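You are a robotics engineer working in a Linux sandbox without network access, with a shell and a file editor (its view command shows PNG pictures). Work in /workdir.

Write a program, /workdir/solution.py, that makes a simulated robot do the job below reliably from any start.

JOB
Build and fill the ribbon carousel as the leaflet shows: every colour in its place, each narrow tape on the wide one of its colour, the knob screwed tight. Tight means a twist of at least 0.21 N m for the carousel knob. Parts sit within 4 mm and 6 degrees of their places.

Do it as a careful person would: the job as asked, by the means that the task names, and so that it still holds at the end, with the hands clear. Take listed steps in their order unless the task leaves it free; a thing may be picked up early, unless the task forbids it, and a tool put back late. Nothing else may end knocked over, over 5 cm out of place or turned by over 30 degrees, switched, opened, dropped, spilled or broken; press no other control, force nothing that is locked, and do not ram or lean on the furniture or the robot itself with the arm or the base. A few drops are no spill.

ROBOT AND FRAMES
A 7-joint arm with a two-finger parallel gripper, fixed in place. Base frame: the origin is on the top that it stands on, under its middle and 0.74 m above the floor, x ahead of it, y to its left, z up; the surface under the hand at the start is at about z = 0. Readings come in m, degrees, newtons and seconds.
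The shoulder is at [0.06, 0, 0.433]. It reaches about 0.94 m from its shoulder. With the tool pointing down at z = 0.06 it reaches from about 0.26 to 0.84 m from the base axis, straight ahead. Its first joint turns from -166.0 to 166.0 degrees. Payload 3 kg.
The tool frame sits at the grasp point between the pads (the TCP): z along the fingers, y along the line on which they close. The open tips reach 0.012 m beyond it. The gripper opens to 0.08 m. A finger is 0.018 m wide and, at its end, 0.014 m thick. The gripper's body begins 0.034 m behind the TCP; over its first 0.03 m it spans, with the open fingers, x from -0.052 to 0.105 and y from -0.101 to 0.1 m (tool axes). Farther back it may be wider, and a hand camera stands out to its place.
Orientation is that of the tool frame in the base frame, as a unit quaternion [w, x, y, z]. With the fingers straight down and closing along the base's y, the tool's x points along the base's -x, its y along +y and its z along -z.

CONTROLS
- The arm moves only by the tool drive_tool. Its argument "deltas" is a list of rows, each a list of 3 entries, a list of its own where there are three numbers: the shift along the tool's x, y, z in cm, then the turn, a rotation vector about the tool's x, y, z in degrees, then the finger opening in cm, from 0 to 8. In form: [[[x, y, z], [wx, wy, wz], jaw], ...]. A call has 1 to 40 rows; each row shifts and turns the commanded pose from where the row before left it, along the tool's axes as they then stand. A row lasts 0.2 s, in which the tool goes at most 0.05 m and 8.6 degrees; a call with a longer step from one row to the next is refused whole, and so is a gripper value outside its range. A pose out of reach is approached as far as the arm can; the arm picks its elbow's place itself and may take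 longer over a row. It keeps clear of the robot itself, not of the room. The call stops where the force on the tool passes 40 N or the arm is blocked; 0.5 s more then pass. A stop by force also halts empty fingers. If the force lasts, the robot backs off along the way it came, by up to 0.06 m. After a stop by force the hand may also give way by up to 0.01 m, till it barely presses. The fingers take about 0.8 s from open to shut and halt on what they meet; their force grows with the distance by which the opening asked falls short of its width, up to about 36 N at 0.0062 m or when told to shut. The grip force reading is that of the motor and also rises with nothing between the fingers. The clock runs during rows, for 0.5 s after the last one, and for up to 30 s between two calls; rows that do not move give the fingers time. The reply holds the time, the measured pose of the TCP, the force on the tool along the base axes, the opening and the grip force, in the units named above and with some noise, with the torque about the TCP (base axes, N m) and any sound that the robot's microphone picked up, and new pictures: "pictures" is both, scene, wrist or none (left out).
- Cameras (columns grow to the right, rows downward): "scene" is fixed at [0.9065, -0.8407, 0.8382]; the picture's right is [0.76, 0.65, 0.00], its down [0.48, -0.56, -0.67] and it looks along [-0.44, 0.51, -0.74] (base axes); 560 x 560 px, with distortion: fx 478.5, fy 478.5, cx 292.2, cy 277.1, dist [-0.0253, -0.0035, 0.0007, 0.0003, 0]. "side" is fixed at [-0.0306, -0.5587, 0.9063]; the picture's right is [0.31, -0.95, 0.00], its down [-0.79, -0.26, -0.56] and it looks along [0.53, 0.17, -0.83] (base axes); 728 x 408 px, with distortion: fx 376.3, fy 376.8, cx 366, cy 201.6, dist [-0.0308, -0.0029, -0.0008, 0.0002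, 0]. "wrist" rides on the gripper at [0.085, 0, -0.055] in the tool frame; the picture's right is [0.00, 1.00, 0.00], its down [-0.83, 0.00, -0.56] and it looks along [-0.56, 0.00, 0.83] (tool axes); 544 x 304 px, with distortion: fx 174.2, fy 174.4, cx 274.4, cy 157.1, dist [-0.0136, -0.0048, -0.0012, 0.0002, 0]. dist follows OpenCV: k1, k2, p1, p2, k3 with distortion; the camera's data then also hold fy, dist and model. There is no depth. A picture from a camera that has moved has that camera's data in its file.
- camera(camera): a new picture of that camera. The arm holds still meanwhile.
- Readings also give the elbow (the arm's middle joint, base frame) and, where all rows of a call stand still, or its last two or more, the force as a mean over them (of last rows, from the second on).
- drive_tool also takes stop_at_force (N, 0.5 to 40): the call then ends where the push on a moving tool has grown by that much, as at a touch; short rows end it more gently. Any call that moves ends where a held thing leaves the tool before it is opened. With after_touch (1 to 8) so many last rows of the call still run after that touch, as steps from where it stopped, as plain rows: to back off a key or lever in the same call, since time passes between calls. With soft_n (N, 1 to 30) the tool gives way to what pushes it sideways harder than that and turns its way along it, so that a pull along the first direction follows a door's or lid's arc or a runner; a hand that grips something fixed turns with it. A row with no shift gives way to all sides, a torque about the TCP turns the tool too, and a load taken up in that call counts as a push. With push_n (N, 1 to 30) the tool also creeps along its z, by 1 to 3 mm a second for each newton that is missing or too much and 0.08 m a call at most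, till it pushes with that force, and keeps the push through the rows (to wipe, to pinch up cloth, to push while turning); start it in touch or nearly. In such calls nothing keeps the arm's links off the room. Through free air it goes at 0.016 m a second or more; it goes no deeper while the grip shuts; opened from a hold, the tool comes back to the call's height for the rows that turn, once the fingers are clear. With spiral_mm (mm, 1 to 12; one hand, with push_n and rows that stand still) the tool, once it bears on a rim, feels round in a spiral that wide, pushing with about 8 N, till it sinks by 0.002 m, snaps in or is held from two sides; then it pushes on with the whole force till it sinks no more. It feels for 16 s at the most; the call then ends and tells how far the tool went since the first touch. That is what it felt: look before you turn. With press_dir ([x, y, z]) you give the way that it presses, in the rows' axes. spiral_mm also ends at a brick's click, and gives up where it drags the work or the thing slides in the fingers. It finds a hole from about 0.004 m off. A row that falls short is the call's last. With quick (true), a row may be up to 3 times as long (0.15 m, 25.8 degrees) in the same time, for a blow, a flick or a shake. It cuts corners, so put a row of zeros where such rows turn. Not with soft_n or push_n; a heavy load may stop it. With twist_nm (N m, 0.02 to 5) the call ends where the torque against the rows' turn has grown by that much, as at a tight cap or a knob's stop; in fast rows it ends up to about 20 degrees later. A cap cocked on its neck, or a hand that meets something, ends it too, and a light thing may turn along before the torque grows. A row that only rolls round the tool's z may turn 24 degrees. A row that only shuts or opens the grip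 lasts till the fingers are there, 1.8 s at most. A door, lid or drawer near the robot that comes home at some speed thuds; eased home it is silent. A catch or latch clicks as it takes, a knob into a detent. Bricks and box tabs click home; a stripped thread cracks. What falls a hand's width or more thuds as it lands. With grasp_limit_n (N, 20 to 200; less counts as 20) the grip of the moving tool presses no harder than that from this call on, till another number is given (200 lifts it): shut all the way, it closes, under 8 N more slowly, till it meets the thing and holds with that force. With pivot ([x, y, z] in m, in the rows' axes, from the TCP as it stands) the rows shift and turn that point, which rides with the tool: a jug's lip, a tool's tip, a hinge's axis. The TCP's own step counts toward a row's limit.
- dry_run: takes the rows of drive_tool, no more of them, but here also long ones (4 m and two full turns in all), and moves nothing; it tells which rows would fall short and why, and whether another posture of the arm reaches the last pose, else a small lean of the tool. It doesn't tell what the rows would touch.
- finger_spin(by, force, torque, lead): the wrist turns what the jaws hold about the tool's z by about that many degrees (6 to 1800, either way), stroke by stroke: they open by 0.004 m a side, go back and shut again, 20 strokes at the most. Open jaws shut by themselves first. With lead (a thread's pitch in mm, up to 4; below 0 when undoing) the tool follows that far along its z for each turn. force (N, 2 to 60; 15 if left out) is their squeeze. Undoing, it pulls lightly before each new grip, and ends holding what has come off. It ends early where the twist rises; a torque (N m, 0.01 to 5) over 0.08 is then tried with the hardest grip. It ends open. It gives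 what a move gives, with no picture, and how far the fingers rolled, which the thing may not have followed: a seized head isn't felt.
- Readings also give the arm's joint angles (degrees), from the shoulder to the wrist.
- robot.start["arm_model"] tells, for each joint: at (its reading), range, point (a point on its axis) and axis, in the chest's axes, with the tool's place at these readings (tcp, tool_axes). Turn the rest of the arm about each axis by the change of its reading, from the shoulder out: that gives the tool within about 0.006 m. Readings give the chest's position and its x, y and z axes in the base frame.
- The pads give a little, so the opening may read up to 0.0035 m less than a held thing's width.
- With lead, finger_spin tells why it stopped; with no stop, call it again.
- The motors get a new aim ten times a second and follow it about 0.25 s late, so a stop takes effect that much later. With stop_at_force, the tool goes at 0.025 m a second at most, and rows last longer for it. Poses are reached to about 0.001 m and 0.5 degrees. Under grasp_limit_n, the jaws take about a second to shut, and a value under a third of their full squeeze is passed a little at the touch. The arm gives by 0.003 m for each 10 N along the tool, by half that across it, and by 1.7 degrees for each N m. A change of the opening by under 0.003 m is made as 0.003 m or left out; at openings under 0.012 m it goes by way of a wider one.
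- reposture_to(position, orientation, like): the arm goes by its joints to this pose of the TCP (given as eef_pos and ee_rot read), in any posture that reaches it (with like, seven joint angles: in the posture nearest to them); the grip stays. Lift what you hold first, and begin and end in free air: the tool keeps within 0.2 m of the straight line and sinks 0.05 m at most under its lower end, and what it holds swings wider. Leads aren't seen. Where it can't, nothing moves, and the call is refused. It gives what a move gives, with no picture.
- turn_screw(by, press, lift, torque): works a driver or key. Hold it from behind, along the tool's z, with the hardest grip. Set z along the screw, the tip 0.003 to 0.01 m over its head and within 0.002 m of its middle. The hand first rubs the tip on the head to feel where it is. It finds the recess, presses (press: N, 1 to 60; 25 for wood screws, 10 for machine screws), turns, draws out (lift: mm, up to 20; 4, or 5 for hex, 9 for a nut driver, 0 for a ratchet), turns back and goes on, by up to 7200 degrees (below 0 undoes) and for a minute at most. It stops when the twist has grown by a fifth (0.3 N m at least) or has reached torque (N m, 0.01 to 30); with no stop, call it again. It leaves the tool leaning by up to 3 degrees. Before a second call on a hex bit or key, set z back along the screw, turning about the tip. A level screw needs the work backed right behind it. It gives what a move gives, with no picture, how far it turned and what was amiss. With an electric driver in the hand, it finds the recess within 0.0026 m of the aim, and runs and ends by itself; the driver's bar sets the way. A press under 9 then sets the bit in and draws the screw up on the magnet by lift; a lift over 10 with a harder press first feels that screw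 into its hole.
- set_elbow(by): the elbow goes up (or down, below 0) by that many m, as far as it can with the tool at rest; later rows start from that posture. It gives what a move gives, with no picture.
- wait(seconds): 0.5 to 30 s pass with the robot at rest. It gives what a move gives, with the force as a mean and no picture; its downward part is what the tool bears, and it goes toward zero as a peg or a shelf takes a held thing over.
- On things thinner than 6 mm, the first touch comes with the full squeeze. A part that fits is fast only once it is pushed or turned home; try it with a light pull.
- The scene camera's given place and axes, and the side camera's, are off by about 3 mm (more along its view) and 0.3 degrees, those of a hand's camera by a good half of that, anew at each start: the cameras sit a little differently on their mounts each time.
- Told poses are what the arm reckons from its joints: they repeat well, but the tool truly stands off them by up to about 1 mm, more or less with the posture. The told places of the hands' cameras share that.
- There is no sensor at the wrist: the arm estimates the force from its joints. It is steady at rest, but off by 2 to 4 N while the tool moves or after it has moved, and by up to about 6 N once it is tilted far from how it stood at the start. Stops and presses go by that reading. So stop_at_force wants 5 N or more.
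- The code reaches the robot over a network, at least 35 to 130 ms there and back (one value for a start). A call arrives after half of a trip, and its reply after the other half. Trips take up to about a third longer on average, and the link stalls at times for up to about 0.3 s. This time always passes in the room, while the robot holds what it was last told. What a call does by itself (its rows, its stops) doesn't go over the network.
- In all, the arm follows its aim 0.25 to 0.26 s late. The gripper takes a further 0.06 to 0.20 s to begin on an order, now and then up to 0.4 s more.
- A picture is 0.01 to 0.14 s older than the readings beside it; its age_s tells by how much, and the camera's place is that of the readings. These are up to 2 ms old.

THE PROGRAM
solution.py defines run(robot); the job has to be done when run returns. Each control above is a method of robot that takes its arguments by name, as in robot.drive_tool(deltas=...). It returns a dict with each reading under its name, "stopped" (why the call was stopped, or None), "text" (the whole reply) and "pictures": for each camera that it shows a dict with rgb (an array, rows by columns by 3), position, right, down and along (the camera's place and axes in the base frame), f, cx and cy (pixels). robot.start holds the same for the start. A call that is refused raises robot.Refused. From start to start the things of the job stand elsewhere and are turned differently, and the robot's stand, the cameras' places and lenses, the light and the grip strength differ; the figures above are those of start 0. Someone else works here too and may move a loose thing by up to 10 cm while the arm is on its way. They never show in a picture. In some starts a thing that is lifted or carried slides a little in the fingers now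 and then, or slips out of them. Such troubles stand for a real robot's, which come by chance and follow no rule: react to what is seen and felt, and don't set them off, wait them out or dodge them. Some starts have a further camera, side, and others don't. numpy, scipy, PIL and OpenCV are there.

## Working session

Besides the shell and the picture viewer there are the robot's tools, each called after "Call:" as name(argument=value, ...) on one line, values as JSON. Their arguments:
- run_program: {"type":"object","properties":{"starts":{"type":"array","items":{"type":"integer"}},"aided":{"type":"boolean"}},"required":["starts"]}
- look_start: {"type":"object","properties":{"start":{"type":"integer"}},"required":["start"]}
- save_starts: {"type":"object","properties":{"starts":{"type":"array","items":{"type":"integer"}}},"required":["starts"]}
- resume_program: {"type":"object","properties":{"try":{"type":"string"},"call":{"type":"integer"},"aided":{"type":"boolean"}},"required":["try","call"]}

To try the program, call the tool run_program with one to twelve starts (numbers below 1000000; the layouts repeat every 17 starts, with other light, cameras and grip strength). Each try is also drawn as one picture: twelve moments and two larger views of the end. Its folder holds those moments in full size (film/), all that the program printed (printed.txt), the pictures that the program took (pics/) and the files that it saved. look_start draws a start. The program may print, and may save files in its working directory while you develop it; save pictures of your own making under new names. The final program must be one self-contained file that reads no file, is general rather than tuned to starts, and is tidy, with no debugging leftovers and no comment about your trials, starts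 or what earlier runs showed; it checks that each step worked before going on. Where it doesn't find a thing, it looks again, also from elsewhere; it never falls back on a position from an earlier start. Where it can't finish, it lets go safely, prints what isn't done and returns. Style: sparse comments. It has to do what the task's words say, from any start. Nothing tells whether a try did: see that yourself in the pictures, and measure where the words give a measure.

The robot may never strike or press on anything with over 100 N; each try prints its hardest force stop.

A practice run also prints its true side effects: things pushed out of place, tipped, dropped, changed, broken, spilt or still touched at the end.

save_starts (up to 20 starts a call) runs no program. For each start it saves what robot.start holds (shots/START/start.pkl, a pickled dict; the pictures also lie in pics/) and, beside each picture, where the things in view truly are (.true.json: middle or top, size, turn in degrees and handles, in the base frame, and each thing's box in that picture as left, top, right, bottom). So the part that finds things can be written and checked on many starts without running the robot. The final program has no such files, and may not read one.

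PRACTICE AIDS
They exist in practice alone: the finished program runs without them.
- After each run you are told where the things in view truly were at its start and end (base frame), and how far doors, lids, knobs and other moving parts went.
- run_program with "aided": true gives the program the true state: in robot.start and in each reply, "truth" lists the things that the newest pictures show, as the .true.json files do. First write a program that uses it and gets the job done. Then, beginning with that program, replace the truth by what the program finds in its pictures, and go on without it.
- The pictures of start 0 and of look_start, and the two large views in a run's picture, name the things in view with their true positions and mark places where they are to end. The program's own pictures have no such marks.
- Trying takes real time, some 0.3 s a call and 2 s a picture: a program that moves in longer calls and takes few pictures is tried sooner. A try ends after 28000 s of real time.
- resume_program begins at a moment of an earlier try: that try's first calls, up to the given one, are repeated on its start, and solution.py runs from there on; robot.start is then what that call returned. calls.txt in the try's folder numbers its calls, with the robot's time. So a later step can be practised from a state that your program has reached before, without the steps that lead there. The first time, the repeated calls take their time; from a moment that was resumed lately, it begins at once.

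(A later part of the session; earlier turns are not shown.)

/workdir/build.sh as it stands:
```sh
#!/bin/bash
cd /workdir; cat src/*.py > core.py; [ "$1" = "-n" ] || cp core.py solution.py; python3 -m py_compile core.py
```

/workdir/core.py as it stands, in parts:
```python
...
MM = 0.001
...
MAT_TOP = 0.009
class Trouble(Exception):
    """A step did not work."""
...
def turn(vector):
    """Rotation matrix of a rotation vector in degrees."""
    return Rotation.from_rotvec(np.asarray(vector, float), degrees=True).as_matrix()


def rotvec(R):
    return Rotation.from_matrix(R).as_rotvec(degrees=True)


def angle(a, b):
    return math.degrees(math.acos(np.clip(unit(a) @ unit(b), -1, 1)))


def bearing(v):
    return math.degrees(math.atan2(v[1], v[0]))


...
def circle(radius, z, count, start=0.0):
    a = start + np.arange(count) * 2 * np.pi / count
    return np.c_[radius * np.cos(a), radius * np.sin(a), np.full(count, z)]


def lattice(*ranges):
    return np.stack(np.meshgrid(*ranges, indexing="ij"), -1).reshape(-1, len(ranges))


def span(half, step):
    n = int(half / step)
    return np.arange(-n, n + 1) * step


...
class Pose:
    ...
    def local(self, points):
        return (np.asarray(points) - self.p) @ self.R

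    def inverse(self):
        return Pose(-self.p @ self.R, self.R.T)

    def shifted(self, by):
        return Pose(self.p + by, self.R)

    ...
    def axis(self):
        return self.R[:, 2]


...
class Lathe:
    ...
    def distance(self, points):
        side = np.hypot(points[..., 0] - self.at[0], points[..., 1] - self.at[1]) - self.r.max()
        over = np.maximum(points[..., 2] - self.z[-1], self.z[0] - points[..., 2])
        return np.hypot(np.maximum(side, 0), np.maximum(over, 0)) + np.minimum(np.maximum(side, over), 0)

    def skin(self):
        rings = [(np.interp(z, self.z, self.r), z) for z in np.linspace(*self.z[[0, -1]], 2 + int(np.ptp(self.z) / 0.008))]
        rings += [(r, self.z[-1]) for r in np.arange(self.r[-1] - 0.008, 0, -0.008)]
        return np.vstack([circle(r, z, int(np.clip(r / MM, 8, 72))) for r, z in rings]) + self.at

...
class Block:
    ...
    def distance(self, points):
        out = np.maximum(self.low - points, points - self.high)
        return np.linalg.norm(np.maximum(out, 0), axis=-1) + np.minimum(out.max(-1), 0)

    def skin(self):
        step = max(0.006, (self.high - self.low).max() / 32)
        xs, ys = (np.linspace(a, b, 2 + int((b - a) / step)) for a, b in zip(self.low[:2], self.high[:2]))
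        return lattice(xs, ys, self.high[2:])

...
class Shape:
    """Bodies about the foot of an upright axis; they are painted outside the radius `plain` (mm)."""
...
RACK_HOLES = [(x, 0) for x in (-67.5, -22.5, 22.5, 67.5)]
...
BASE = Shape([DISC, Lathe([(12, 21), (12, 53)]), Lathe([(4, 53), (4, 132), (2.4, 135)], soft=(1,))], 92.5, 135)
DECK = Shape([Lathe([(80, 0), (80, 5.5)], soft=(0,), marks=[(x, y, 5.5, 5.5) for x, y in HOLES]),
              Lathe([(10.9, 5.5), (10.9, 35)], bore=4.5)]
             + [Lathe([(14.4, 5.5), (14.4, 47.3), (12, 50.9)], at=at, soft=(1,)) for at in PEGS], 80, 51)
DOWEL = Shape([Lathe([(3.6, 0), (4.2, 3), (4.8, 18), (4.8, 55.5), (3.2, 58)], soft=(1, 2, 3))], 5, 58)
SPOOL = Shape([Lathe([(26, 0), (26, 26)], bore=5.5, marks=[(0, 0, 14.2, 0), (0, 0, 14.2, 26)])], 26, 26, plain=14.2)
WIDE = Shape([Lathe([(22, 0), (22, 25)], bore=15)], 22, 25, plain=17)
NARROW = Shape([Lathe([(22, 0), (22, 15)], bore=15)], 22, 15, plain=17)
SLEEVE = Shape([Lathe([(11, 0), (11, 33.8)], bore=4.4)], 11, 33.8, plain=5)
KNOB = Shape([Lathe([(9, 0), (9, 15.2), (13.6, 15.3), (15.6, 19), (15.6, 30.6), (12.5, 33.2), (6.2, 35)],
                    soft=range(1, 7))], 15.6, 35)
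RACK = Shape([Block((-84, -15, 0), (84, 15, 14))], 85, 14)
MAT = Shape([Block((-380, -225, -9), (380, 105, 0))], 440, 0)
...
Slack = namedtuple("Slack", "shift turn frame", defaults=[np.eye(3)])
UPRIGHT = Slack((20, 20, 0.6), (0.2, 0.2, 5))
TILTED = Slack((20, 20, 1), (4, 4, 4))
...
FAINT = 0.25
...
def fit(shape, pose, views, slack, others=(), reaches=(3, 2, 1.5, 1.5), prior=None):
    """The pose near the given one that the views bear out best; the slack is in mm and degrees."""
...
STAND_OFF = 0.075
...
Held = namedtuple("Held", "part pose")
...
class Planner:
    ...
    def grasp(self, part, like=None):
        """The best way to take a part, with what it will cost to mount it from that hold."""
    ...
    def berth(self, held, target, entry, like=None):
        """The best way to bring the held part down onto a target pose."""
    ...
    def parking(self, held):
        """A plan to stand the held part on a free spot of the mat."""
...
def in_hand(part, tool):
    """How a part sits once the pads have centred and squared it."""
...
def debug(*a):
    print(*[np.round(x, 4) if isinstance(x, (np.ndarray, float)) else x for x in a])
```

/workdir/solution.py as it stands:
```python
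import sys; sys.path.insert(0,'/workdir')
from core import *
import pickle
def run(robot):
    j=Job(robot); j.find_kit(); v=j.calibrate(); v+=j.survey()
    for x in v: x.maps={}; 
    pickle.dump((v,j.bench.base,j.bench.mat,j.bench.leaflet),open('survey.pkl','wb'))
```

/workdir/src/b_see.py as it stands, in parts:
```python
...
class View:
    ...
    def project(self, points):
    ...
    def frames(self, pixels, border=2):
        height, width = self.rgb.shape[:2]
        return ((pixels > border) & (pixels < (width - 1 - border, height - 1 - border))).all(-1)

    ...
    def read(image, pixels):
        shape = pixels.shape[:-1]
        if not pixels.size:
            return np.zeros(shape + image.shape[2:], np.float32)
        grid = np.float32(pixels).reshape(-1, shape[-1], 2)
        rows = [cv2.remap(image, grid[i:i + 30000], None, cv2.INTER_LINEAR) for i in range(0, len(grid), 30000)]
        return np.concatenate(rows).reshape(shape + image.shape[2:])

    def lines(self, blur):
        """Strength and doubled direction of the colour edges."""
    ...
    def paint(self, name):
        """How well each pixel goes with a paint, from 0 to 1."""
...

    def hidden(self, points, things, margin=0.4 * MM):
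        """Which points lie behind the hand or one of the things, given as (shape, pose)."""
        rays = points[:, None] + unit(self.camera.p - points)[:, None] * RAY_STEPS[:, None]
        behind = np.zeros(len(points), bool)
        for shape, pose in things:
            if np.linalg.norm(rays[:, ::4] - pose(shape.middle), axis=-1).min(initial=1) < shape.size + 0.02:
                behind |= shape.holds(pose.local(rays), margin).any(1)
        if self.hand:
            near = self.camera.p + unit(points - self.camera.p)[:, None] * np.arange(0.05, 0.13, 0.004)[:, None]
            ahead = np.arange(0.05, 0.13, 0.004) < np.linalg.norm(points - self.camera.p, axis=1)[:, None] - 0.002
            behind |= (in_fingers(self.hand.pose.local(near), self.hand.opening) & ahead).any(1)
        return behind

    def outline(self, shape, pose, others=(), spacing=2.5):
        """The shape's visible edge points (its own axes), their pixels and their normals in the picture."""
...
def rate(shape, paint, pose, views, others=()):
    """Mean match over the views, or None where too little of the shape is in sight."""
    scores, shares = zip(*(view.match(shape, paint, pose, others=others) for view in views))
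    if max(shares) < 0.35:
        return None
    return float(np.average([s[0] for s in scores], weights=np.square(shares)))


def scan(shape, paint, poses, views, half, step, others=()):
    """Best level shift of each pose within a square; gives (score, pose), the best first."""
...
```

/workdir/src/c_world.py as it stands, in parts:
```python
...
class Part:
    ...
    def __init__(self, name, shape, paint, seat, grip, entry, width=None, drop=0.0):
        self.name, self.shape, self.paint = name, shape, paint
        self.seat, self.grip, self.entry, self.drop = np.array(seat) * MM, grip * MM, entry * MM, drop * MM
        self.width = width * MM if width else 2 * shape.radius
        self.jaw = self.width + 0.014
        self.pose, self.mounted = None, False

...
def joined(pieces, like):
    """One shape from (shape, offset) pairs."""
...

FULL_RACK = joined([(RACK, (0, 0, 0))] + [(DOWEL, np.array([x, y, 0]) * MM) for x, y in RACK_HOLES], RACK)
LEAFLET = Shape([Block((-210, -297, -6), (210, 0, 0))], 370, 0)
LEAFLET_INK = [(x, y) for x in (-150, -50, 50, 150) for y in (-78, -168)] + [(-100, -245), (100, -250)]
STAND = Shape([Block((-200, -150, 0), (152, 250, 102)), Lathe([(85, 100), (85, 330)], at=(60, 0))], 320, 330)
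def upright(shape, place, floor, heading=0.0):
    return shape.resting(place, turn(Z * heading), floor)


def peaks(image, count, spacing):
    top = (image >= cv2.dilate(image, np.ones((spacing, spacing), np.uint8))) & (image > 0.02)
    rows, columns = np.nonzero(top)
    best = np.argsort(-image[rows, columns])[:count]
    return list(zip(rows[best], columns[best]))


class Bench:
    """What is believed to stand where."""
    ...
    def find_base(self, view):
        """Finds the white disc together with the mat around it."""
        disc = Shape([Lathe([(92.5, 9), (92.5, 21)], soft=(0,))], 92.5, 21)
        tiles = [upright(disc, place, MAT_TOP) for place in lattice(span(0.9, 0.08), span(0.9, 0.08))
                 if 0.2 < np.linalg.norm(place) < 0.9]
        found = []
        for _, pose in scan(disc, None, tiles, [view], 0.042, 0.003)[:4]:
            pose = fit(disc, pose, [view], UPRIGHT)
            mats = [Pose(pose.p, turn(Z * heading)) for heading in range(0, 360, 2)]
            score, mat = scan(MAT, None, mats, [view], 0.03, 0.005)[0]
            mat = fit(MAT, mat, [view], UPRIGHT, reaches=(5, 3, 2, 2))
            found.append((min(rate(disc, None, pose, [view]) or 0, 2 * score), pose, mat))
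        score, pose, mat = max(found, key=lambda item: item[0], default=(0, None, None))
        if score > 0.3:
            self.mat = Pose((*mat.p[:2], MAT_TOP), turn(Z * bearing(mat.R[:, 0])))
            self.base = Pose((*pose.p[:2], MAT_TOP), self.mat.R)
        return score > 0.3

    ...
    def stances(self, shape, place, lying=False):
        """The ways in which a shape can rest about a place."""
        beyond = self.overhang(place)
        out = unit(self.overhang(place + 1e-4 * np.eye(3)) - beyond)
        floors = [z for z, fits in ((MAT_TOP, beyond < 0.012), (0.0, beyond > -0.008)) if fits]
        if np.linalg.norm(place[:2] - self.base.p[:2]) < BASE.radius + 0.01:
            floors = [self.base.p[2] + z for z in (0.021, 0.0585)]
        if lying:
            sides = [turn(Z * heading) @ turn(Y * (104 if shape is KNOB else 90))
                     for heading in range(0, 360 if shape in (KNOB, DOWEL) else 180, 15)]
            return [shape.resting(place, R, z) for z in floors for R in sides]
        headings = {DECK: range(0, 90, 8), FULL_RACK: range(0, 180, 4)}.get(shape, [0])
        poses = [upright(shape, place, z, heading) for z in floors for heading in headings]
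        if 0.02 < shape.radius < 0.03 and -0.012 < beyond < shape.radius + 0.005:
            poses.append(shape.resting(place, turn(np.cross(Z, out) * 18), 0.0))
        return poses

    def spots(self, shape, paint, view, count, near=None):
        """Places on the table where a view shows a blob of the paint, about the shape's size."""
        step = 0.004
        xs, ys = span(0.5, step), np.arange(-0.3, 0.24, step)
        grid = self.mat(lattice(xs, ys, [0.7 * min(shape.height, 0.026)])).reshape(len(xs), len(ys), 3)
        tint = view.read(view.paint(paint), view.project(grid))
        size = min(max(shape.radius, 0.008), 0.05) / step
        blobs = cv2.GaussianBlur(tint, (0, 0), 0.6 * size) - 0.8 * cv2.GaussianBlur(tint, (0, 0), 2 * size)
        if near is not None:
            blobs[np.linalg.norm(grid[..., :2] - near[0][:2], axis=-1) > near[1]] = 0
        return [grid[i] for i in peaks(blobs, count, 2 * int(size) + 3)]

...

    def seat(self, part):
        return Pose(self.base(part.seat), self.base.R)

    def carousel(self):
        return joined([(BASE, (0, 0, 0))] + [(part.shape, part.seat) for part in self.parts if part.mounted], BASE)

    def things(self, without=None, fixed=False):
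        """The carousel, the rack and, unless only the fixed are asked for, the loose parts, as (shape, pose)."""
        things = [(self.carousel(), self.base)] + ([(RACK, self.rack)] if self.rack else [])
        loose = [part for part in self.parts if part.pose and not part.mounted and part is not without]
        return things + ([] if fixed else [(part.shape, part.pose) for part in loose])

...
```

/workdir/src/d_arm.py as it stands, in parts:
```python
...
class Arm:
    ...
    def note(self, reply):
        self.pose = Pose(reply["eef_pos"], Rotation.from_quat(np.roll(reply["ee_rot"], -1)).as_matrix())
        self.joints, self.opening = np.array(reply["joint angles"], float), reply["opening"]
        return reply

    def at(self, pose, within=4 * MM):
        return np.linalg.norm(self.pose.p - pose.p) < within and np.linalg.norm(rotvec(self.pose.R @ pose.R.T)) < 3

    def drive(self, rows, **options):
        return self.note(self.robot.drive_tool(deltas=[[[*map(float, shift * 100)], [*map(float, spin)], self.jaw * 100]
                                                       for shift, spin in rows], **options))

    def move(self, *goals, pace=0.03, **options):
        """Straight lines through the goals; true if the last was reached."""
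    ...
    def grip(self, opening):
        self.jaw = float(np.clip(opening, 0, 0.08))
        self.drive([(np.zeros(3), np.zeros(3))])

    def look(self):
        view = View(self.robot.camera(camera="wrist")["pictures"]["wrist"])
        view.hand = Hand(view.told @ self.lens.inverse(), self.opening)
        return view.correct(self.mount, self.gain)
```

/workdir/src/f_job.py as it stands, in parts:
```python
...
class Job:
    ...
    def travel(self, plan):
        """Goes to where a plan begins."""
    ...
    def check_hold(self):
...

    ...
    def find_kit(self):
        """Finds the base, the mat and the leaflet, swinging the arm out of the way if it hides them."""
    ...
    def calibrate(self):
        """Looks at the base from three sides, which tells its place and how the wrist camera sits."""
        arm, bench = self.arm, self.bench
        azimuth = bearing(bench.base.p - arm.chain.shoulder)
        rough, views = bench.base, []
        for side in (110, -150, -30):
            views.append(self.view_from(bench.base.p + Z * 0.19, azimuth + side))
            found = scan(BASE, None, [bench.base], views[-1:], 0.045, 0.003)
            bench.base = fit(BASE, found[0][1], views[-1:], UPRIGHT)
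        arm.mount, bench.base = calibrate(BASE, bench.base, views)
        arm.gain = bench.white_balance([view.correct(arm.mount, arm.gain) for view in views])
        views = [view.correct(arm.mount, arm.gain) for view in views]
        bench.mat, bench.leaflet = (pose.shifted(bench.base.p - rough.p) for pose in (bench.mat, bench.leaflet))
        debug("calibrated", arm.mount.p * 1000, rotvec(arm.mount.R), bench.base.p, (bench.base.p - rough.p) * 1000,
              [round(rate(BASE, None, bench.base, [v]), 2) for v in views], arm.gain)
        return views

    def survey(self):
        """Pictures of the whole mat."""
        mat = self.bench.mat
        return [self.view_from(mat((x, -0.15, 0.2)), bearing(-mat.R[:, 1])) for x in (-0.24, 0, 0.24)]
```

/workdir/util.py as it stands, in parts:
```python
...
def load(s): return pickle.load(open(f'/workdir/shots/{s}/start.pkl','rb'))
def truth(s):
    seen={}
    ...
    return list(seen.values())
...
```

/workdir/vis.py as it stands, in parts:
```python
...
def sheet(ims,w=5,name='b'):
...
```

```bash
cd /workdir && python3 - <<'E'
s=open('src/f_job.py').read()
s=s.replace('''            bench.base = fit(BASE, found[0][1], views[-1:], UPRIGHT)
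''','''            bench.base = level(fit(BASE, found[0][1], views[-1:], UPRIGHT))
''').replace('''pose.shifted(bench.base.p - rough.p)''','''pose.shifted((bench.base.p - rough.p) * (1, 1, 0))''')
open('src/f_job.py','w').write(s)
s=open('src/c_world.py').read()
s=s.replace('''def peaks(''','''def level(pose):
    """The pose laid flat on the mat."""
    return Pose((*pose.p[:2], MAT_TOP), turn(Z * bearing(pose.R[:, 0])))


def peaks(''').replace('''            self.mat = Pose((*mat.p[:2], MAT_TOP), turn(Z * bearing(mat.R[:, 0])))
            self.base = Pose((*pose.p[:2], MAT_TOP), self.mat.R)
''','''            self.mat, self.base = level(mat), level(Pose(pose.p, mat.R))
''')
open('src/c_world.py','w').write(s)
E
./build.sh -n; cat >> vis.py <<'E'
def draw(v,things,col=(0,255,0),k=1):
    im=cv2.resize(np.uint8(np.clip(v.rgb*v.gain,0,255)),None,fx=k,fy=k,interpolation=cv2.INTER_CUBIC)
    for sh,po in things:
        for u in v.outline(sh,po,(),4)[1]: cv2.circle(im,(int(round((u[0]+.5)*k-.5)),int(round((u[1]+.5)*k-.5))),0,col,-1)
    return im
E
python3 -c "
from vis import *
ims=[]
for r in ('010_start1','010_start3'):
    v,base,mat,leaf=pickle.load(open(f'runs/{r}/survey.pkl','rb'))
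    ims+=[draw(x,[(BASE,base),(MAT,mat),(LEAFLET,leaf)]) for x in v]
sheet(ims,3)
"
```

```text
(no output)
```

View /workdir/view/b.png

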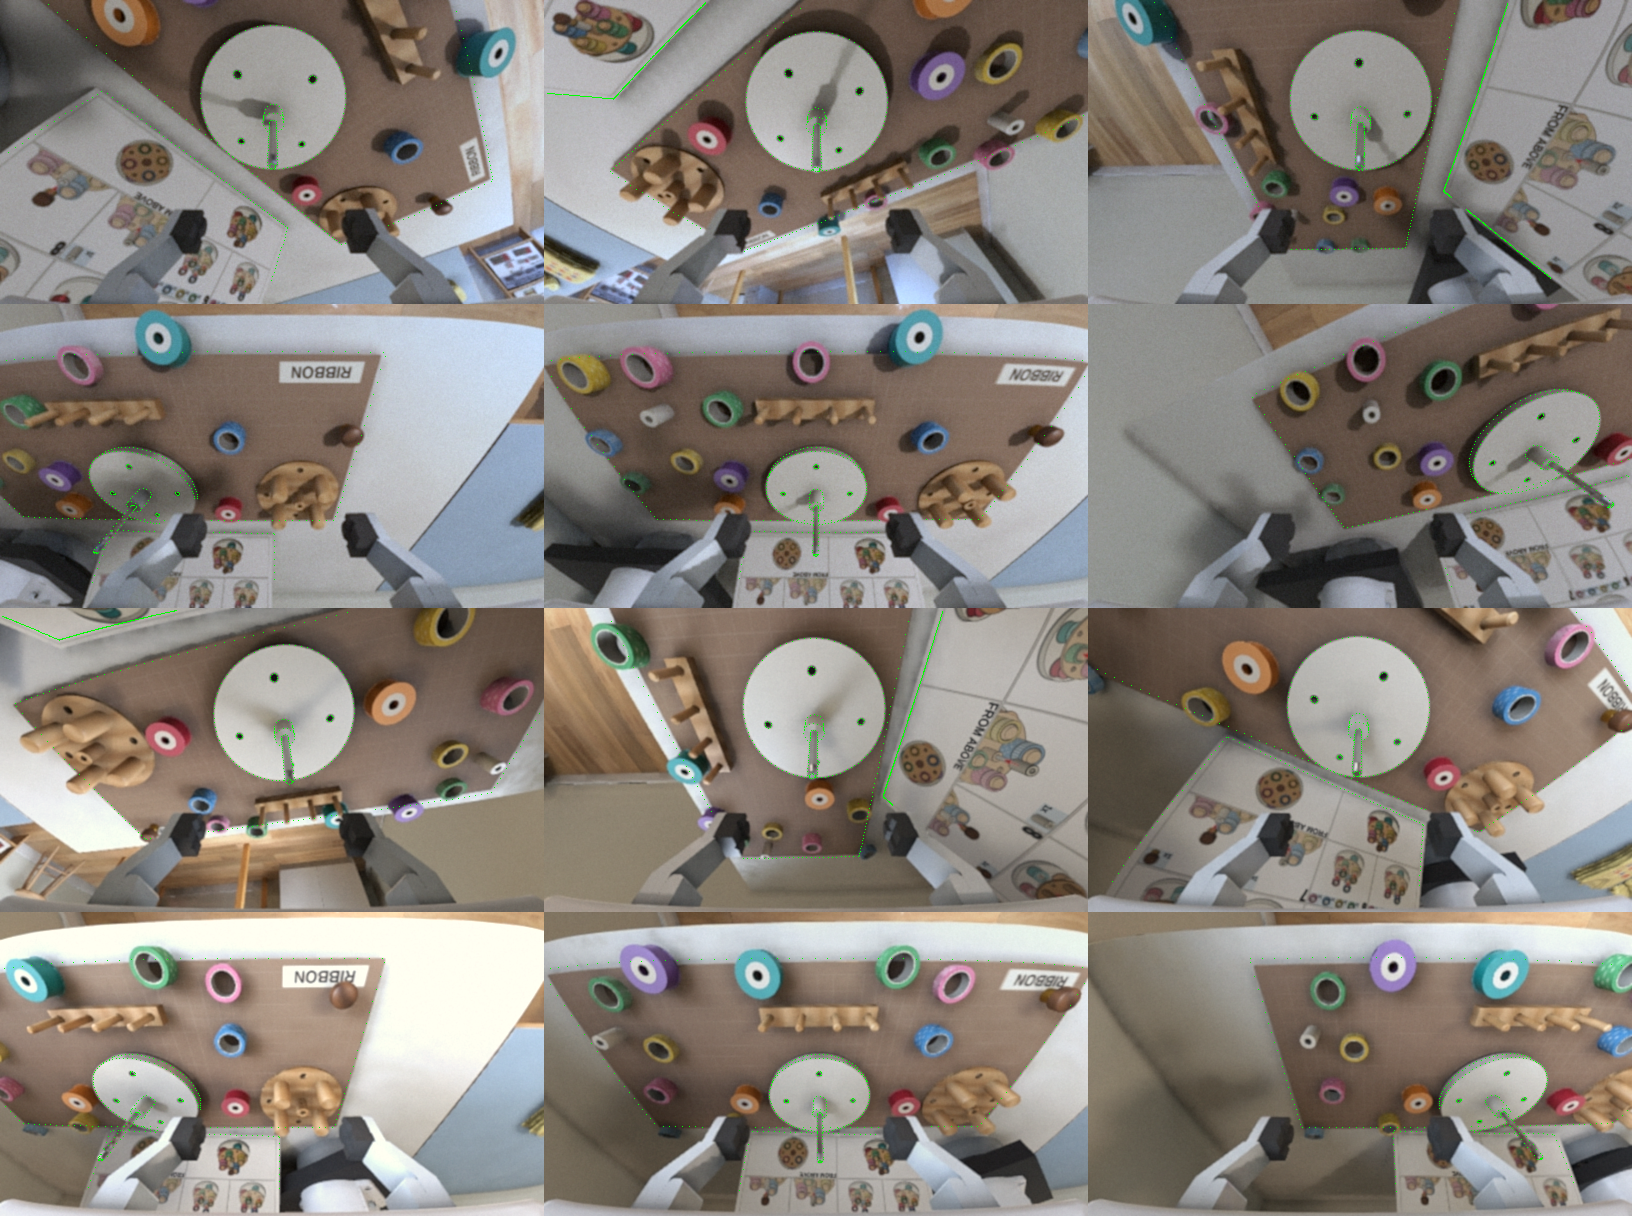

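```bash
cd /workdir && python3 - <<'E'
s=open('src/c_world.py').read()
a=s.index('    def spots(');b=s.index('    def seat(')
s=s[:a]+'''    def spots(self, shape, paint, views, count, near=None, lying=False):
        """Free places on the table where the views show a blob of the paint, about the shape's size."""
        step = 0.004
        xs, ys = span(0.6, step), np.arange(-0.3, 0.36, step)
        height = 0.004 if shape is DECK else shape.radius if lying else 0.6 * shape.height
        grid = self.mat(lattice(xs, ys, [height])).reshape(len(xs), len(ys), 3)
        size = min(max(shape.radius, 0.008), 0.05) / step
        total, weights = 0.0, 0.3
        for view in views:
            pixels = view.project(grid)
            tint = view.read(view.paint(paint), pixels)
            blobs = cv2.GaussianBlur(tint, (0, 0), 0.6 * size) - 0.8 * cv2.GaussianBlur(tint, (0, 0), 2 * size)
            weight = view.frames(pixels) * np.minimum(view.f[0] / 500 / np.linalg.norm(grid - view.camera.p, axis=2), 2)
            total, weights = total + weight * blobs, weights + weight
        blobs = np.float32(total / weights)
        for other, pose in self.things() + [(STAND, Pose())]:
            blobs[other.distance(pose.local(grid * (1, 1, 0) + Z * 0.02)) < 0.004] = 0
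        behind = self.leaflet.local(grid)
        blobs[(np.abs(behind[..., 0]) < 0.21) & (behind[..., 2] < 0)] = 0
        if near is not None:
            blobs[np.linalg.norm(grid[..., :2] - near[:2], axis=-1) > 0.15] = 0
        return [grid[i] for i in peaks(blobs, count, 2 * int(size) + 3)]

    def sighting(self, shape, paint, views, stances, half=0.014, without=None):
        """The best pose that comes of fitting some stances to the nearest views, with its score."""
        middle = stances[0](shape.middle)
        others = [thing for thing in self.things(without) if np.linalg.norm(thing[1].p - middle) < 0.25]
        views = [view for view in views if view.hand and view.frames(view.project(middle), -5)]
        views = sorted(views, key=lambda view: np.linalg.norm(view.camera.p - middle))[:3]
        found = [(0.0, stances[0])]
        for _, pose in scan(shape, paint, stances, views, half, 0.002, others)[:2]:
            slack = UPRIGHT if pose.axis[2] > 0.999 else TILTED
            pose = fit(shape, pose, views, slack, others, reaches=(2.5, 1.5, 1.5))
            found.append((rate(shape, paint, pose, views, others) or 0.0, pose))
        return max(found, key=lambda item: item[0])

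    def sightings(self, shape, paint, views, count, near=None, lying=False):
        return [self.sighting(shape, paint, views, self.stances(shape, place, lying), 0.03 if shape.radius > 0.05 else 0.014)
                for place in self.spots(shape, paint, views, count, near, lying)]

    def find_rack(self, views, near=None):
        """Finds the rack with the dowels that still stand in it."""
        dowels = [(part, np.array([*at, 0]) * MM) for part, at in zip(self.parts, RACK_HOLES) if part.racked]
        shape = joined([(RACK, (0, 0, 0))] + [(DOWEL, at) for _, at in dowels], RACK)
        ahead = bearing((self.rack or self.mat).R[:, 0])
        self.rack = None
        for part, _ in dowels:
            part.pose = None
        found = [self.sighting(shape, "wood", views, [upright(shape, place, MAT_TOP, ahead + heading)
                                                      for heading in range(-24, 25, 4)], 0.05)
                 for place in self.spots(Shape([], 20, 20), "wood", views, 8, near)]
        score, pose = max(found, key=lambda item: item[0], default=(0.0, None))
        debug("rack", sorted(round(s, 2) for s, _ in found))
        if score > FAINT:
            self.rack = level(pose)
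            for part, at in dowels:
                part.pose = self.rack @ Pose(at)

    def take_stock(self, views, near=None, lying=False, only=None):
        """Shares out the things seen among the parts whose places aren't known; the big ones first."""
        for shapes in ([DECK], [SPOOL, WIDE, NARROW], [KNOB, SLEEVE, DOWEL]):
            parts = [part for part in self.parts if part.shape in shapes and not (part.mounted or part.pose)
                     and part.racked is False and only in (None, part.paint)]
            places, table = [], {}
            for i, part in enumerate(parts):
                count = 8 if part.shape in (SLEEVE, KNOB, DOWEL) else 3
                for score, pose in self.sightings(part.shape, part.paint, views, count, near, lying):
                    middle = pose(part.shape.middle)[:2]
                    j = next((j for j, at in enumerate(places) if np.linalg.norm(at - middle) < 0.025), len(places))
                    if j == len(places):
                        places.append(middle)
                    table[i, j] = max(table.get((i, j), (0.0, None)), (score, pose), key=lambda item: item[0])
            scores = np.zeros((len(parts), len(places)))
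            for key, (score, _) in table.items():
                scores[key] = score
            for i, j in zip(*linear_sum_assignment(-np.where(scores > FAINT, scores, 0))):
                debug("stock", parts[i].name, scores[i, j], np.sort(scores[i])[::-1][:3].round(2))
                if scores[i, j] > FAINT:
                    parts[i].pose = table[i, j][1]

'''+s[b:]
s=s.replace('''self.pose, self.mounted = None, False''','''self.pose, self.mounted, self.racked = None, False, shape is DOWEL''')
a=s.index('FULL_RACK = ');b=s.index('LEAFLET = ')
s=s[:a]+s[b:]
s=s.replace('''headings = {DECK: range(0, 90, 8), FULL_RACK: range(0, 180, 4)}.get(shape, [0])''','''headings = range(0, 90, 8) if shape is DECK else [0]''')
open('src/c_world.py','w').write(s)
E
./build.sh -n; cat > t4.py <<'E'
from vis import *
import sys,time,core
def one(r):
    s=int(r.split('start')[1]);v,base,mat,leaf=pickle.load(open(f'runs/{r}/survey.pkl','rb'))[:4]
    b=Bench();b.base,b.mat,b.leaflet=level(base),level(mat),leaf
    t=time.time();b.find_rack(v);t1=time.time();b.take_stock(v);print('time',round(t1-t,1),round(time.time()-t1,1))
    T=util.truth(s%17);key={SPOOL:'ribbon',WIDE:'wide',NARROW:'narrow',DECK:'carousel',DOWEL:'spool d'}
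    for p in b.parts:
        if p.pose is None: print('MISSING',p.name);continue
        if p.shape in key and p.name!='narrow green tape':
            t=min((t for t in T if t['name'].startswith(key[p.shape])),key=lambda t:np.linalg.norm(p.pose(p.shape.middle)[:2]-t['centre'][:2]))
            e=(p.pose(p.shape.middle)-t['centre'])*1000
            if np.linalg.norm(e)>2.5 or t['tilt']>3: print('  ',p.name,e.round(1),t['tilt'],round(angle(p.pose.axis,Z)))
    return [draw(x,b.things()) for x in v[3:6]]
if __name__=='__main__':
    cv2.setNumThreads(1);ims=[]
    for r in sys.argv[1:]: ims+=one(r)
    sheet(ims,3)
E
OMP_NUM_THREADS=1 python3 t4.py 010_start1 010_start3
```

```text
rack [0.08, 0.08, 0.21, 0.28, 0.28, 0.33, 0.36, 0.59]
stock deck 0.6428 [0.64 0.13 0.09]
stock teal spool 0.8904 [0.89 0.06 0.  ]
stock orange spool 0.8288 [0.83 0.12 0.09]
stock purple spool 0.8149 [0.81 0.   0.  ]
stock red spool 0.8246 [0.82 0.3  0.24]
stock wide green tape 0.7938 [0.79 0.34 0.13]
stock wide yellow tape 0.8176 [0.82 0.56 0.08]
stock wide blue tape 0.8228 [0.82 0.47 0.33]
stock wide pink tape 0.8038 [0.8  0.53 0.45]
stock narrow green tape 0.4823 [0.49 0.48 0.17]
stock narrow yellow tape 0.7742 [0.77 0.5  0.07]
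stock narrow blue tape 0.7026 [0.7  0.53 0.23]
stock narrow pink tape 0.7004 [0.7  0.52 0.29]
stock sleeve 0.7149 [0.71 0.33 0.22]
stock knob 0.6089 [0.61 0.4  0.31]
time 11.7 7.9
   teal spool [-0.2  0.7  2.1] 14 14
   purple spool [-0.5  0.8  2.4] 0 0
   narrow blue tape [-1.6  2.7  0.7] 0 0
rack [0.15, 0.17, 0.18, 0.21, 0.29, 0.31, 0.34, 0.54]
stock deck 0.6229 [0.62 0.3  0.13]
stock teal spool 0.8456 [0.85 0.12 0.07]
stock orange spool 0.7808 [0.78 0.35 0.05]
stock purple spool 0.8267 [0.83 0.   0.  ]
stock red spool 0.871 [0.87 0.41 0.09]
stock wide green tape 0.7991 [0.8  0.45 0.2 ]
stock wide yellow tape 0.8212 [0.82 0.45 0.09]
stock wide blue tape 0.8359 [0.84 0.24 0.17]
stock wide pink tape 0.7479 [0.75 0.55 0.48]
stock narrow green tape 0.6662 [0.67 0.53 0.21]
stock narrow yellow tape 0.771 [0.77 0.52 0.1 ]
stock narrow blue tape 0.3241 [0.56 0.32 0.2 ]
stock narrow pink tape 0.7434 [0.74 0.41 0.33]
stock sleeve 0.2026 [0.2  0.17 0.16]
stock knob 0.651 [0.65 0.31 0.27]
time 10.0 6.8
   narrow blue tape [ 0.2  0.9 -0.2] 17 19
MISSING sleeve
```

```bash
cd /workdir && python3 -c "
from vis import *
v,base,mat,leaf=pickle.load(open('runs/010_start3/survey.pkl','rb'))
ims=[]
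for x in v[4:6]+v[:1]:
    ims+=[draw(x,[]),np.uint8(np.dstack([x.paint('white'),x.paint('brown'),x.paint('wood')])*255)]
sheet(ims,2)
"
```

```text
(no output)
```

View /workdir/view/b.png

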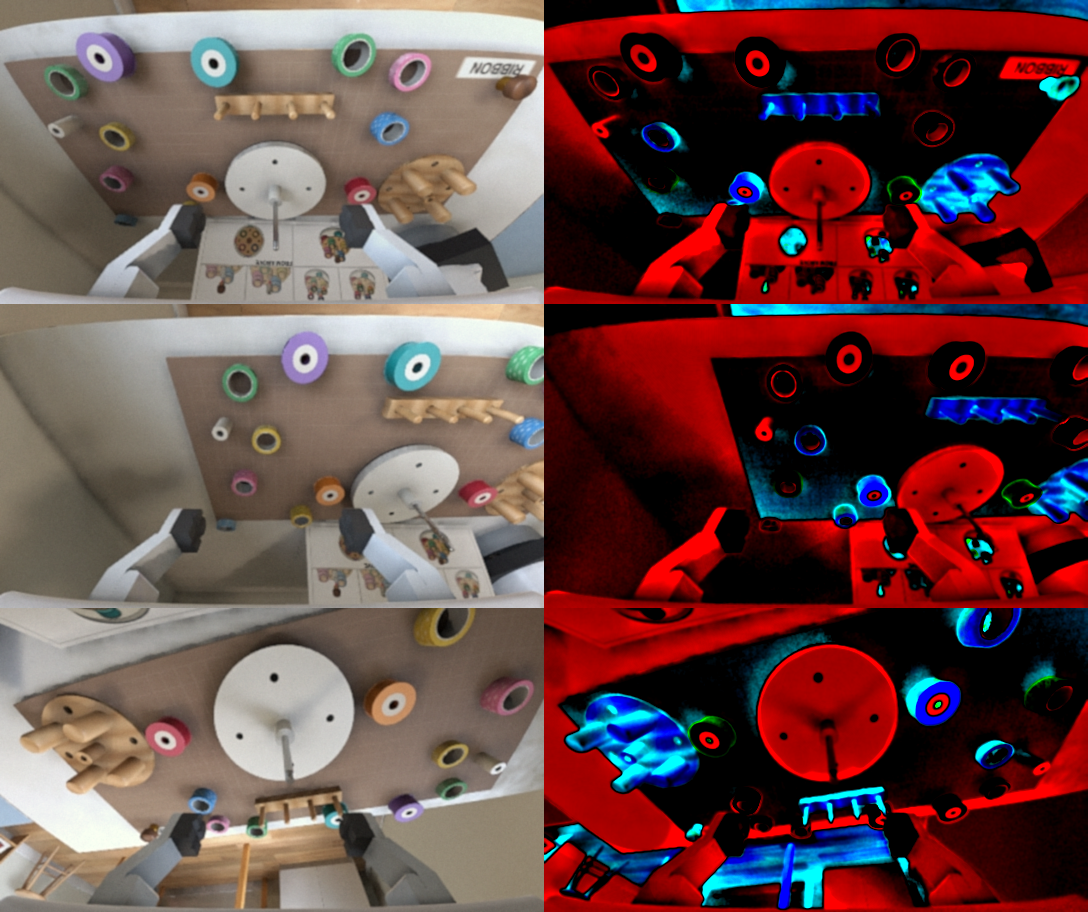

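```bash
cd /workdir && python3 - <<'E'
s=open('src/b_see.py').read()
s=s.replace('''    def hidden(self, points''','''    def clutter(self):
        """How far edges of all directions meet around each pixel."""
        field = self.lines(0)
        return 4 * (cv2.GaussianBlur(np.linalg.norm(field, axis=2), (0, 0), 3) - np.linalg.norm(self.lines(3), axis=2))

    def uncovered(self, things):
        """1 for pixels that show neither one of the things nor a finger, else 0."""
        mask = np.ones(self.rgb.shape[:2], np.float32)
        hulls = [pose(body.skin()) for shape, pose in things for body in shape.bodies]
        if self.hand:
            outline = lattice((-0.011, 0.011), self.hand.opening / 2 + np.array([0, 0.018]), (-0.04, 0.013))
            hulls += [self.hand.pose(outline * (1, side, 1)) for side in (1, -1)]
        for points in hulls:
            points = points[self.camera.local(points)[:, 2] > 0.02]
            if len(points) > 2:
                cv2.fillConvexPoly(mask, cv2.convexHull(np.int32(self.project(points).round())), 0.0)
        return cv2.erode(mask, np.ones((5, 5), np.uint8))

    def hidden(self, points''')
open('src/b_see.py','w').write(s)
s=open('src/c_world.py').read()
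a=s.index('        total, weights = 0.0, 0.3');b=s.index('        if near is not None:')
s=s[:a]+'''        things = self.things() + [(LEAFLET, self.leaflet), (STAND, Pose())]
        total, weights = 0.0, 0.5
        for view in views:
            pixels, free = view.project(grid), view.uncovered(things)
            tint = cv2.GaussianBlur(view.read(view.paint(paint) * free, pixels), (0, 0), 0.6 * size)
            flanks = [np.roll(tint, k, (0, 1)) + np.roll(tint, -k, (0, 1))
                      for k in np.int32(np.round(circle(2.2 * size, 0, 12)[:6, :2]))]
            blobs = tint - np.max(flanks, axis=0) / 2
            if shape.radius < 0.018:
                blobs = np.maximum(blobs, 0) + 0.3 * cv2.GaussianBlur(view.read(view.clutter() * free, pixels), (0, 0), size)
            weight = view.read(free, pixels) * np.minimum(view.f[0] / 500 / np.linalg.norm(grid - view.camera.p, axis=2), 2)
            total, weights = total + weight * blobs, weights + weight
        blobs = np.float32(total / weights)
'''+s[b:]
s=s.replace('''                                                      for heading in range(-24, 25, 4)], 0.05)
                 for place in self.spots(Shape([], 20, 20), "wood", views, 8, near)]''','''                                                      for heading in range(-20, 21, 5)], 0.06)
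                 for place in self.spots(Shape([], 30, 20), "wood", views, 4, near)]''')
s=s.replace("scan(shape, paint, stances, views, half, 0.002, others)[:2]","scan(shape, paint, stances, views, half, max(0.002, half / 15), others)[:2]")
open('src/c_world.py','w').write(s)
E
./build.sh -n; sed -i 's/t=time.time();b.find_rack(v);t1=time.time();b.take_stock(v)/t=time.time();b.take_stock(v,only="wood");b.find_rack(v);t1=time.time();b.take_stock(v)/' t4.py; OMP_NUM_THREADS=1 python3 t4.py 010_start1 010_start3 | grep -v "spool 0\|wide .* 0"
```

```text
stock deck 0.6429 [0.64 0.18 0.13]
rack [0.17, 0.18, 0.41, 0.62]
stock narrow green tape 0.4823 [0.49 0.48 0.17]
stock narrow yellow tape 0.7743 [0.77 0.5  0.  ]
stock narrow blue tape 0.7026 [0.7  0.53 0.23]
stock narrow pink tape 0.6971 [0.7  0.52 0.29]
stock sleeve 0.7149 [0.71 0.33 0.16]
stock knob 0.6089 [0.61 0.31 0.28]
time 5.4 3.2
   teal spool [-0.2  0.7  2.1] 14 14
   purple spool [-0.5  0.8  2.4] 0 0
   narrow blue tape [-1.6  2.7  0.7] 0 0
stock deck 0.6229 [0.62 0.29 0.13]
rack [0.07, 0.15, 0.19, 0.21]
stock narrow green tape 0.6661 [0.67 0.53 0.19]
stock narrow yellow tape 0.771 [0.77 0.52 0.  ]
stock narrow blue tape 0.3241 [0.56 0.32 0.19]
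stock narrow pink tape 0.7433 [0.74 0.41 0.33]
stock sleeve 0.4613 [0.46 0.37 0.34]
stock knob 0.651 [0.65 0.14 0.14]
time 4.4 3.3
MISSING dowel 1
MISSING dowel 2
MISSING dowel 3
MISSING dowel 4
   narrow blue tape [ 0.2  0.9 -0.2] 17 19
```

```bash
cd /workdir && python3 - <<'E'
s=open('src/c_world.py').read()
s=s.replace('''for heading in range(-20, 21, 5)], 0.06)
                 for place in self.spots(Shape([], 30, 20), "wood", views, 4, near)]''','''for heading in range(-20, 21, 5)], 0.04)
                 for place in self.spots(RACK, "wood", views, 3, near)]''')
a=s.index('    def find_rack(');b=s.index('    def seat(')
s=s[:a]+'''    def find_rack(self, views, near=None):
        """Finds the rack with the dowels that still stand in it."""
        dowels = [(part, np.array([*at, 0]) * MM) for part, at in zip(self.parts, RACK_HOLES) if part.racked]
        shape = joined([(RACK, (0, 0, 0))] + [(DOWEL, at) for _, at in dowels], RACK)
        headings = bearing(self.mat.R[:, 0]) + span(31, 6)
        found = [self.sighting(shape, "wood", views, [upright(shape, place, MAT_TOP, h) for h in headings], 0.04)
                 for place in self.spots(RACK, "wood", views, 3, near)]
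        score, pose = max(found, key=lambda item: item[0], default=(0.0, None))
        debug("rack", sorted(round(s, 2) for s, _ in found))
        if score > FAINT:
            self.rack = level(pose)
            for part, at in dowels:
                part.pose = self.rack @ Pose(at)

    def share_out(self, parts, views, near=None, lying=False):
        """Gives the things seen to the parts that they resemble most."""
        places, table = [], {}
        for i, part in enumerate(parts):
            count = 8 if part.shape.radius < 0.018 else 3
            for score, pose in self.sightings(part.shape, part.paint, views, count, near, lying):
                middle = pose(part.shape.middle)[:2]
                j = next((j for j, at in enumerate(places) if np.linalg.norm(at - middle) < 0.025), len(places))
                if j == len(places):
                    places.append(middle)
                table[i, j] = max(table.get((i, j), (0.0, None)), (score, pose), key=lambda item: item[0])
        scores = np.zeros((len(parts), len(places)))
        for key, (score, _) in table.items():
            scores[key] = score
        for i, j in zip(*linear_sum_assignment(-np.where(scores > FAINT, scores, 0))):
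            if scores[i, j] < 0.6: debug("stock", parts[i].name, np.sort(scores[i])[::-1][:3].round(2), scores[i, j])
            if scores[i, j] > FAINT:
                parts[i].pose = table[i, j][1]

    def take_stock(self, views, near=None):
        """Looks for all things whose places aren't known, the big ones first."""
        missing = [part for part in self.parts if not (part.mounted or part.pose or part.racked)]
        for shapes in ([DECK], [SPOOL, WIDE, NARROW], [RACK], [KNOB, SLEEVE]):
            if RACK in shapes and self.rack is None:
                self.find_rack(views, near)
            self.share_out([part for part in missing if part.shape in shapes], views, near)

'''+s[b:]
open('src/c_world.py','w').write(s)

s=open('src/f_job.py').read()
s=s.replace('''mat((x, -0.15, 0.2))''','''mat((x, -0.13, 0.22))''')
s+='''
    def spot(self, part, views, half=0.02):
        """Fits a part near where it is believed to be; true if it is there."""
        bench = self.bench
        stances = [part.pose]
        if not part.racked and part.shape is not DECK:
            stances += bench.stances(part.shape, part.pose(part.shape.middle))
        score, pose = bench.sighting(part.shape, part.paint, views, stances, half, part)
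        debug("  spot", part.name, score, (pose.p - part.pose.p) * 1000, pose.p, angle(pose.axis, Z))
        if score > 0.35:
            part.pose = pose
        return score > 0.35

    def tell_twins(self, part, views):
        """False if the tape in sight is the other one of its colour; the two then trade places."""
        twin = next((p for p in self.bench.parts if p.paint == part.paint and p is not part and not p.mounted), None)
        if part.shape not in (WIDE, NARROW) or twin is None:
            return True
        place = part.pose(part.shape.middle)
        own, other = (self.bench.sighting(p.shape, p.paint, views, self.bench.stances(p.shape, place), 0.012, part)
                      for p in (part, twin))
        debug("  twins", own[0], other[0])
        if other[0] > own[0] + 0.03:
            part.pose, twin.pose = twin.pose, other[1]
            return False
        return True

    def search(self, part, views):
        """Looks for a part that isn't where it was: first in the views at hand, then all over the bench."""
        bench = self.bench
        near = part.pose.p if part.pose else None
        part.pose = None
        if near is not None and not part.racked:
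            bench.share_out([part], views, near)
        if part.pose is None:
            views = self.survey()
            if part.racked:
                bench.rack = None
            bench.take_stock(views)
        if part.pose is None:
            bench.share_out([part], views, lying=True)
        if part.pose is None:
            raise Trouble(f"the {part.name} is not to be seen")

    def pick(self, part):
        """Takes a part and lifts it clear."""
        arm, plan, views = self.arm, None, []
        for _ in range(8):
            if part.pose is None:
                self.search(part, views)
            plan = self.planner.grasp(part, plan and plan.tool)
            if plan is None:
                raise Trouble(f"no way to take the {part.name}")
            debug(" grasp", part.name, plan.cost, plan.tool.axis.round(2), bearing(plan.tool.R[:, 0]))
            if abs(arm.jaw - part.jaw) > MM:
                arm.grip(part.jaw)
            if not views or not arm.at(plan.ready, 0.012, 15):
                self.travel(plan)
                views = [arm.look()]
                keep(part, "far", views[-1], self)
                if not self.spot(part, views):
                    self.search(part, views)
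                    views = []
                elif not self.tell_twins(part, views):
                    views = []
                continue
            before = part.pose
            self.go(plan.tool.shifted(-plan.tool.axis * 0.03), stop_at_force=10)
            views.append(arm.look())
            keep(part, "near", views[-1], self)
            if self.spot(part, views[-1:], 0.01) and np.linalg.norm(part.pose.p - before.p) < 0.005:
                part.pose = before
                self.spot(part, views, 0.004)
                self.close_on(part, plan.tool.shifted((part.pose.p - before.p) * (1, 1, 0)))
                return
            arm.move(plan.ready)
            views = []
        raise Trouble(f"the {part.name} does not keep still")

    def go(self, *goals, **options):
        arrived = self.arm.move(*goals, **options)
        self.check_hold()
        if not arrived:
            raise Trouble("the hand was held up")

    def close_on(self, part, tool):
        arm = self.arm
        self.go(tool.shifted(-tool.axis * 0.022), tool, stop_at_force=8)
        self.held = in_hand(part, arm.pose)
        arm.grip(0)
        debug("  closed", arm.opening, part.width, self.held.pose.p * 1000)
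        if abs(arm.opening - part.width + 0.001) > 0.004:
            self.held = None
            raise Trouble(f"the fingers did not close on the {part.name}")
        rise = 0.03 if part.racked else 0.012
        part.racked = False
        self.go(tool.shifted(Z * rise), tool.shifted(Z * rise - tool.axis * (STAND_OFF - rise)))

    def sight_held(self, view):
        """Measures how the held part sits in the fingers."""
        part, tool = self.held.part, view.hand.pose
        slack = Slack((1, 0.2, 0.4), (0.1, 1, 1 if part.shape is DECK else 0.01), tool.R)
        pose = fit(part.shape, tool @ self.held.pose, [view], slack, reaches=(6, 4, 3, 2, 1.5, 1.5))
        score = rate(part.shape, None, pose, [view]) or 0.0
        held = Held(part, tool.inverse() @ pose)
        debug("  held", score, (held.pose(part.shape.middle) - self.held.pose(part.shape.middle)) * 1000, rotvec(held.pose.R @ self.held.pose.R.T))
        self.held = held

    def sight_carousel(self, view):
        bench = self.bench
        others = [(self.held.part.shape, view.hand.pose @ self.held.pose)] if self.held else []
        shape = bench.carousel()
        pose = fit(shape, bench.base, [view], Slack((2, 2, 0.02), (0.01, 0.01, 0.5)), others)
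        debug("  base", rate(shape, None, pose, [view], others), (pose.p - bench.base.p) * 1000, rotvec(pose.R @ bench.base.R.T)[2])
        return pose

    def mount(self, part):
        """Brings the held part over its seat and lowers it home."""
        arm, bench = self.arm, self.bench
        plan = self.planner.berth(self.held, bench.seat(part), part.entry)
        if plan is None:
            return self.park()
        debug(" berth", plan.cost, bearing(plan.tool.R[:, 0]))
        self.travel(plan)
        view = arm.look()
        keep(part, "over", view, self)
        before = self.held
        self.sight_held(view)
        base = self.sight_carousel(view)
        heading = (plan.tool @ before.pose).R
        tool = Pose(base(part.seat), base.R @ bench.base.R.T @ heading) @ self.held.pose.inverse()
        self.go(tool.shifted(Z * (part.entry + 0.006)))
        low = tool.shifted(Z * (part.drop - 0.003))
        arm.move(low, stop_at_force=7)
        self.check_hold()
        gap = arm.pose.p[2] - tool.p[2]
        debug("  gap", gap * 1000, (arm.pose.p - tool.p)[:2] * 1000)
        if part.shape is KNOB:
            return self.screw(part)
        if gap > part.drop + 0.004:
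            reply = arm.drive([(np.zeros(3), np.zeros(3))] * 2, push_n=8, spiral_mm=3, press_dir=(-Z @ arm.aim.R).tolist())
            arm.aim = Pose(arm.pose.p, arm.aim.R)
            debug("  spiral", (arm.pose.p - tool.p) * 1000, reply["stopped"], reply["text"].split("chest axes")[1][60:])
        self.held = None
        arm.grip(part.width + 0.008)
        self.go(arm.aim.shifted(Z * 0.05))
        view = arm.look()
        keep(part, "after", view, self)
        seat = Pose(base(part.seat), heading)
        pose = fit(part.shape, seat, [view], Slack((1, 1, 4), (2, 2, 2)), bench.things(fixed=True), reaches=(5, 3, 2, 1.5))
        debug("  after", rate(part.shape, part.paint, seat, [view], bench.things(fixed=True)), rate(part.shape, part.paint, pose, [view], bench.things(fixed=True)), (pose.p - seat.p) * 1000, angle(pose.axis, Z))
        part.mounted, part.pose = True, None

    def park(self):
        """Stands the held part on the mat, so that it can be taken afresh."""
        arm, part = self.arm, self.held.part
        plan = self.planner.parking(self.held)
        self.travel(plan)
        target = plan.tool @ self.held.pose
        self.sight_held(arm.look())
        tool = target @ self.held.pose.inverse()
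        self.go(tool.shifted(Z * 0.012))
        arm.move(tool.shifted(-Z * 0.003), stop_at_force=6)
        self.check_hold()
        part.pose, self.held = target, None
        arm.grip(part.jaw)
        self.go(arm.aim.shifted(-arm.aim.axis * 0.05))

    def screw(self, part):
        arm = self.arm
        self.held = None
        for _ in range(6):
            reply = arm.note(self.robot.finger_spin(by=720, force=15, torque=0.3, lead=1.25))
            debug("  spin", arm.pose.p, reply["ft_torque"], reply["stopped"])
            if reply["stopped"]:
                break
        arm.aim, arm.jaw = arm.pose, arm.opening
        arm.move(arm.aim.shifted(Z * 0.08))
        keep(part, "after", arm.look(), self)
        part.mounted = True

    def fit_part(self, part):
        for _ in range(3):
            self.pick(part)
            self.mount(part)
            if part.mounted:
                return


def run(robot):
    job = Job(robot)
    job.find_kit()
    views = job.calibrate() + job.survey()
    keep_survey(views, job)
    job.bench.take_stock(views)
    for part in job.bench.parts:
        job.fit_part(part)
'''
open('src/f_job.py','w').write(s)
s=open('src/d_arm.py').read()
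s=s.replace('''    def at(self, pose, within=4 * MM):
        return np.linalg.norm(self.pose.p - pose.p) < within and np.linalg.norm(rotvec(self.pose.R @ pose.R.T)) < 3''','''    def at(self, pose, shift=4 * MM, spin=3):
        return np.linalg.norm(self.pose.p - pose.p) < shift and np.linalg.norm(rotvec(self.pose.R @ pose.R.T)) < spin''')
open('src/d_arm.py','w').write(s)
E
cat > src/z_debug.py <<'E'


LOG = []


def debug(*a):
    def short(x):
        if isinstance(x, np.ndarray):
            return np.round(x, 4 if np.abs(x).max() < 0.95 and x.size == 3 and x[2] > 0.005 and abs(x[0]) > 0.1 else 2).tolist()
        return round(float(x), 3) if isinstance(x, (float, np.floating)) else x
    with open("log.txt", "a") as f:
        print(*map(short, a), file=f)


def _slim(view):
    return dict(rgb=np.uint8(view.rgb), told=(view.told.p, view.told.R), camera=(view.camera.p, view.camera.R), f=view.f,
                centre=view.centre, dist=view.dist, gain=view.gain,
                hand=view.hand and (view.hand.pose.p, view.hand.pose.R, view.hand.opening))


def _state(job):
    t = lambda p: p and (p.p, p.R)
    b = job.bench
    return dict(base=t(b.base), mat=t(b.mat), leaflet=t(b.leaflet), rack=t(b.rack),
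                parts=[(t(p.pose), p.mounted, p.racked) for p in b.parts],
                held=job.held and (b.parts.index(job.held.part), t(job.held.pose)))


def keep(part, what, view, job):
    import pickle
    LOG.append(0)
    with open("shots.pkl", "ab") as f:
        pickle.dump((part.name, what, [_slim(view)], _state(job)), f)


def keep_survey(views, job):
    import pickle
    with open("shots.pkl", "ab") as f:
        pickle.dump(("all", "survey", [_slim(v) for v in views], _state(job)), f)
E
./build.sh
```

```text
(no output)
```

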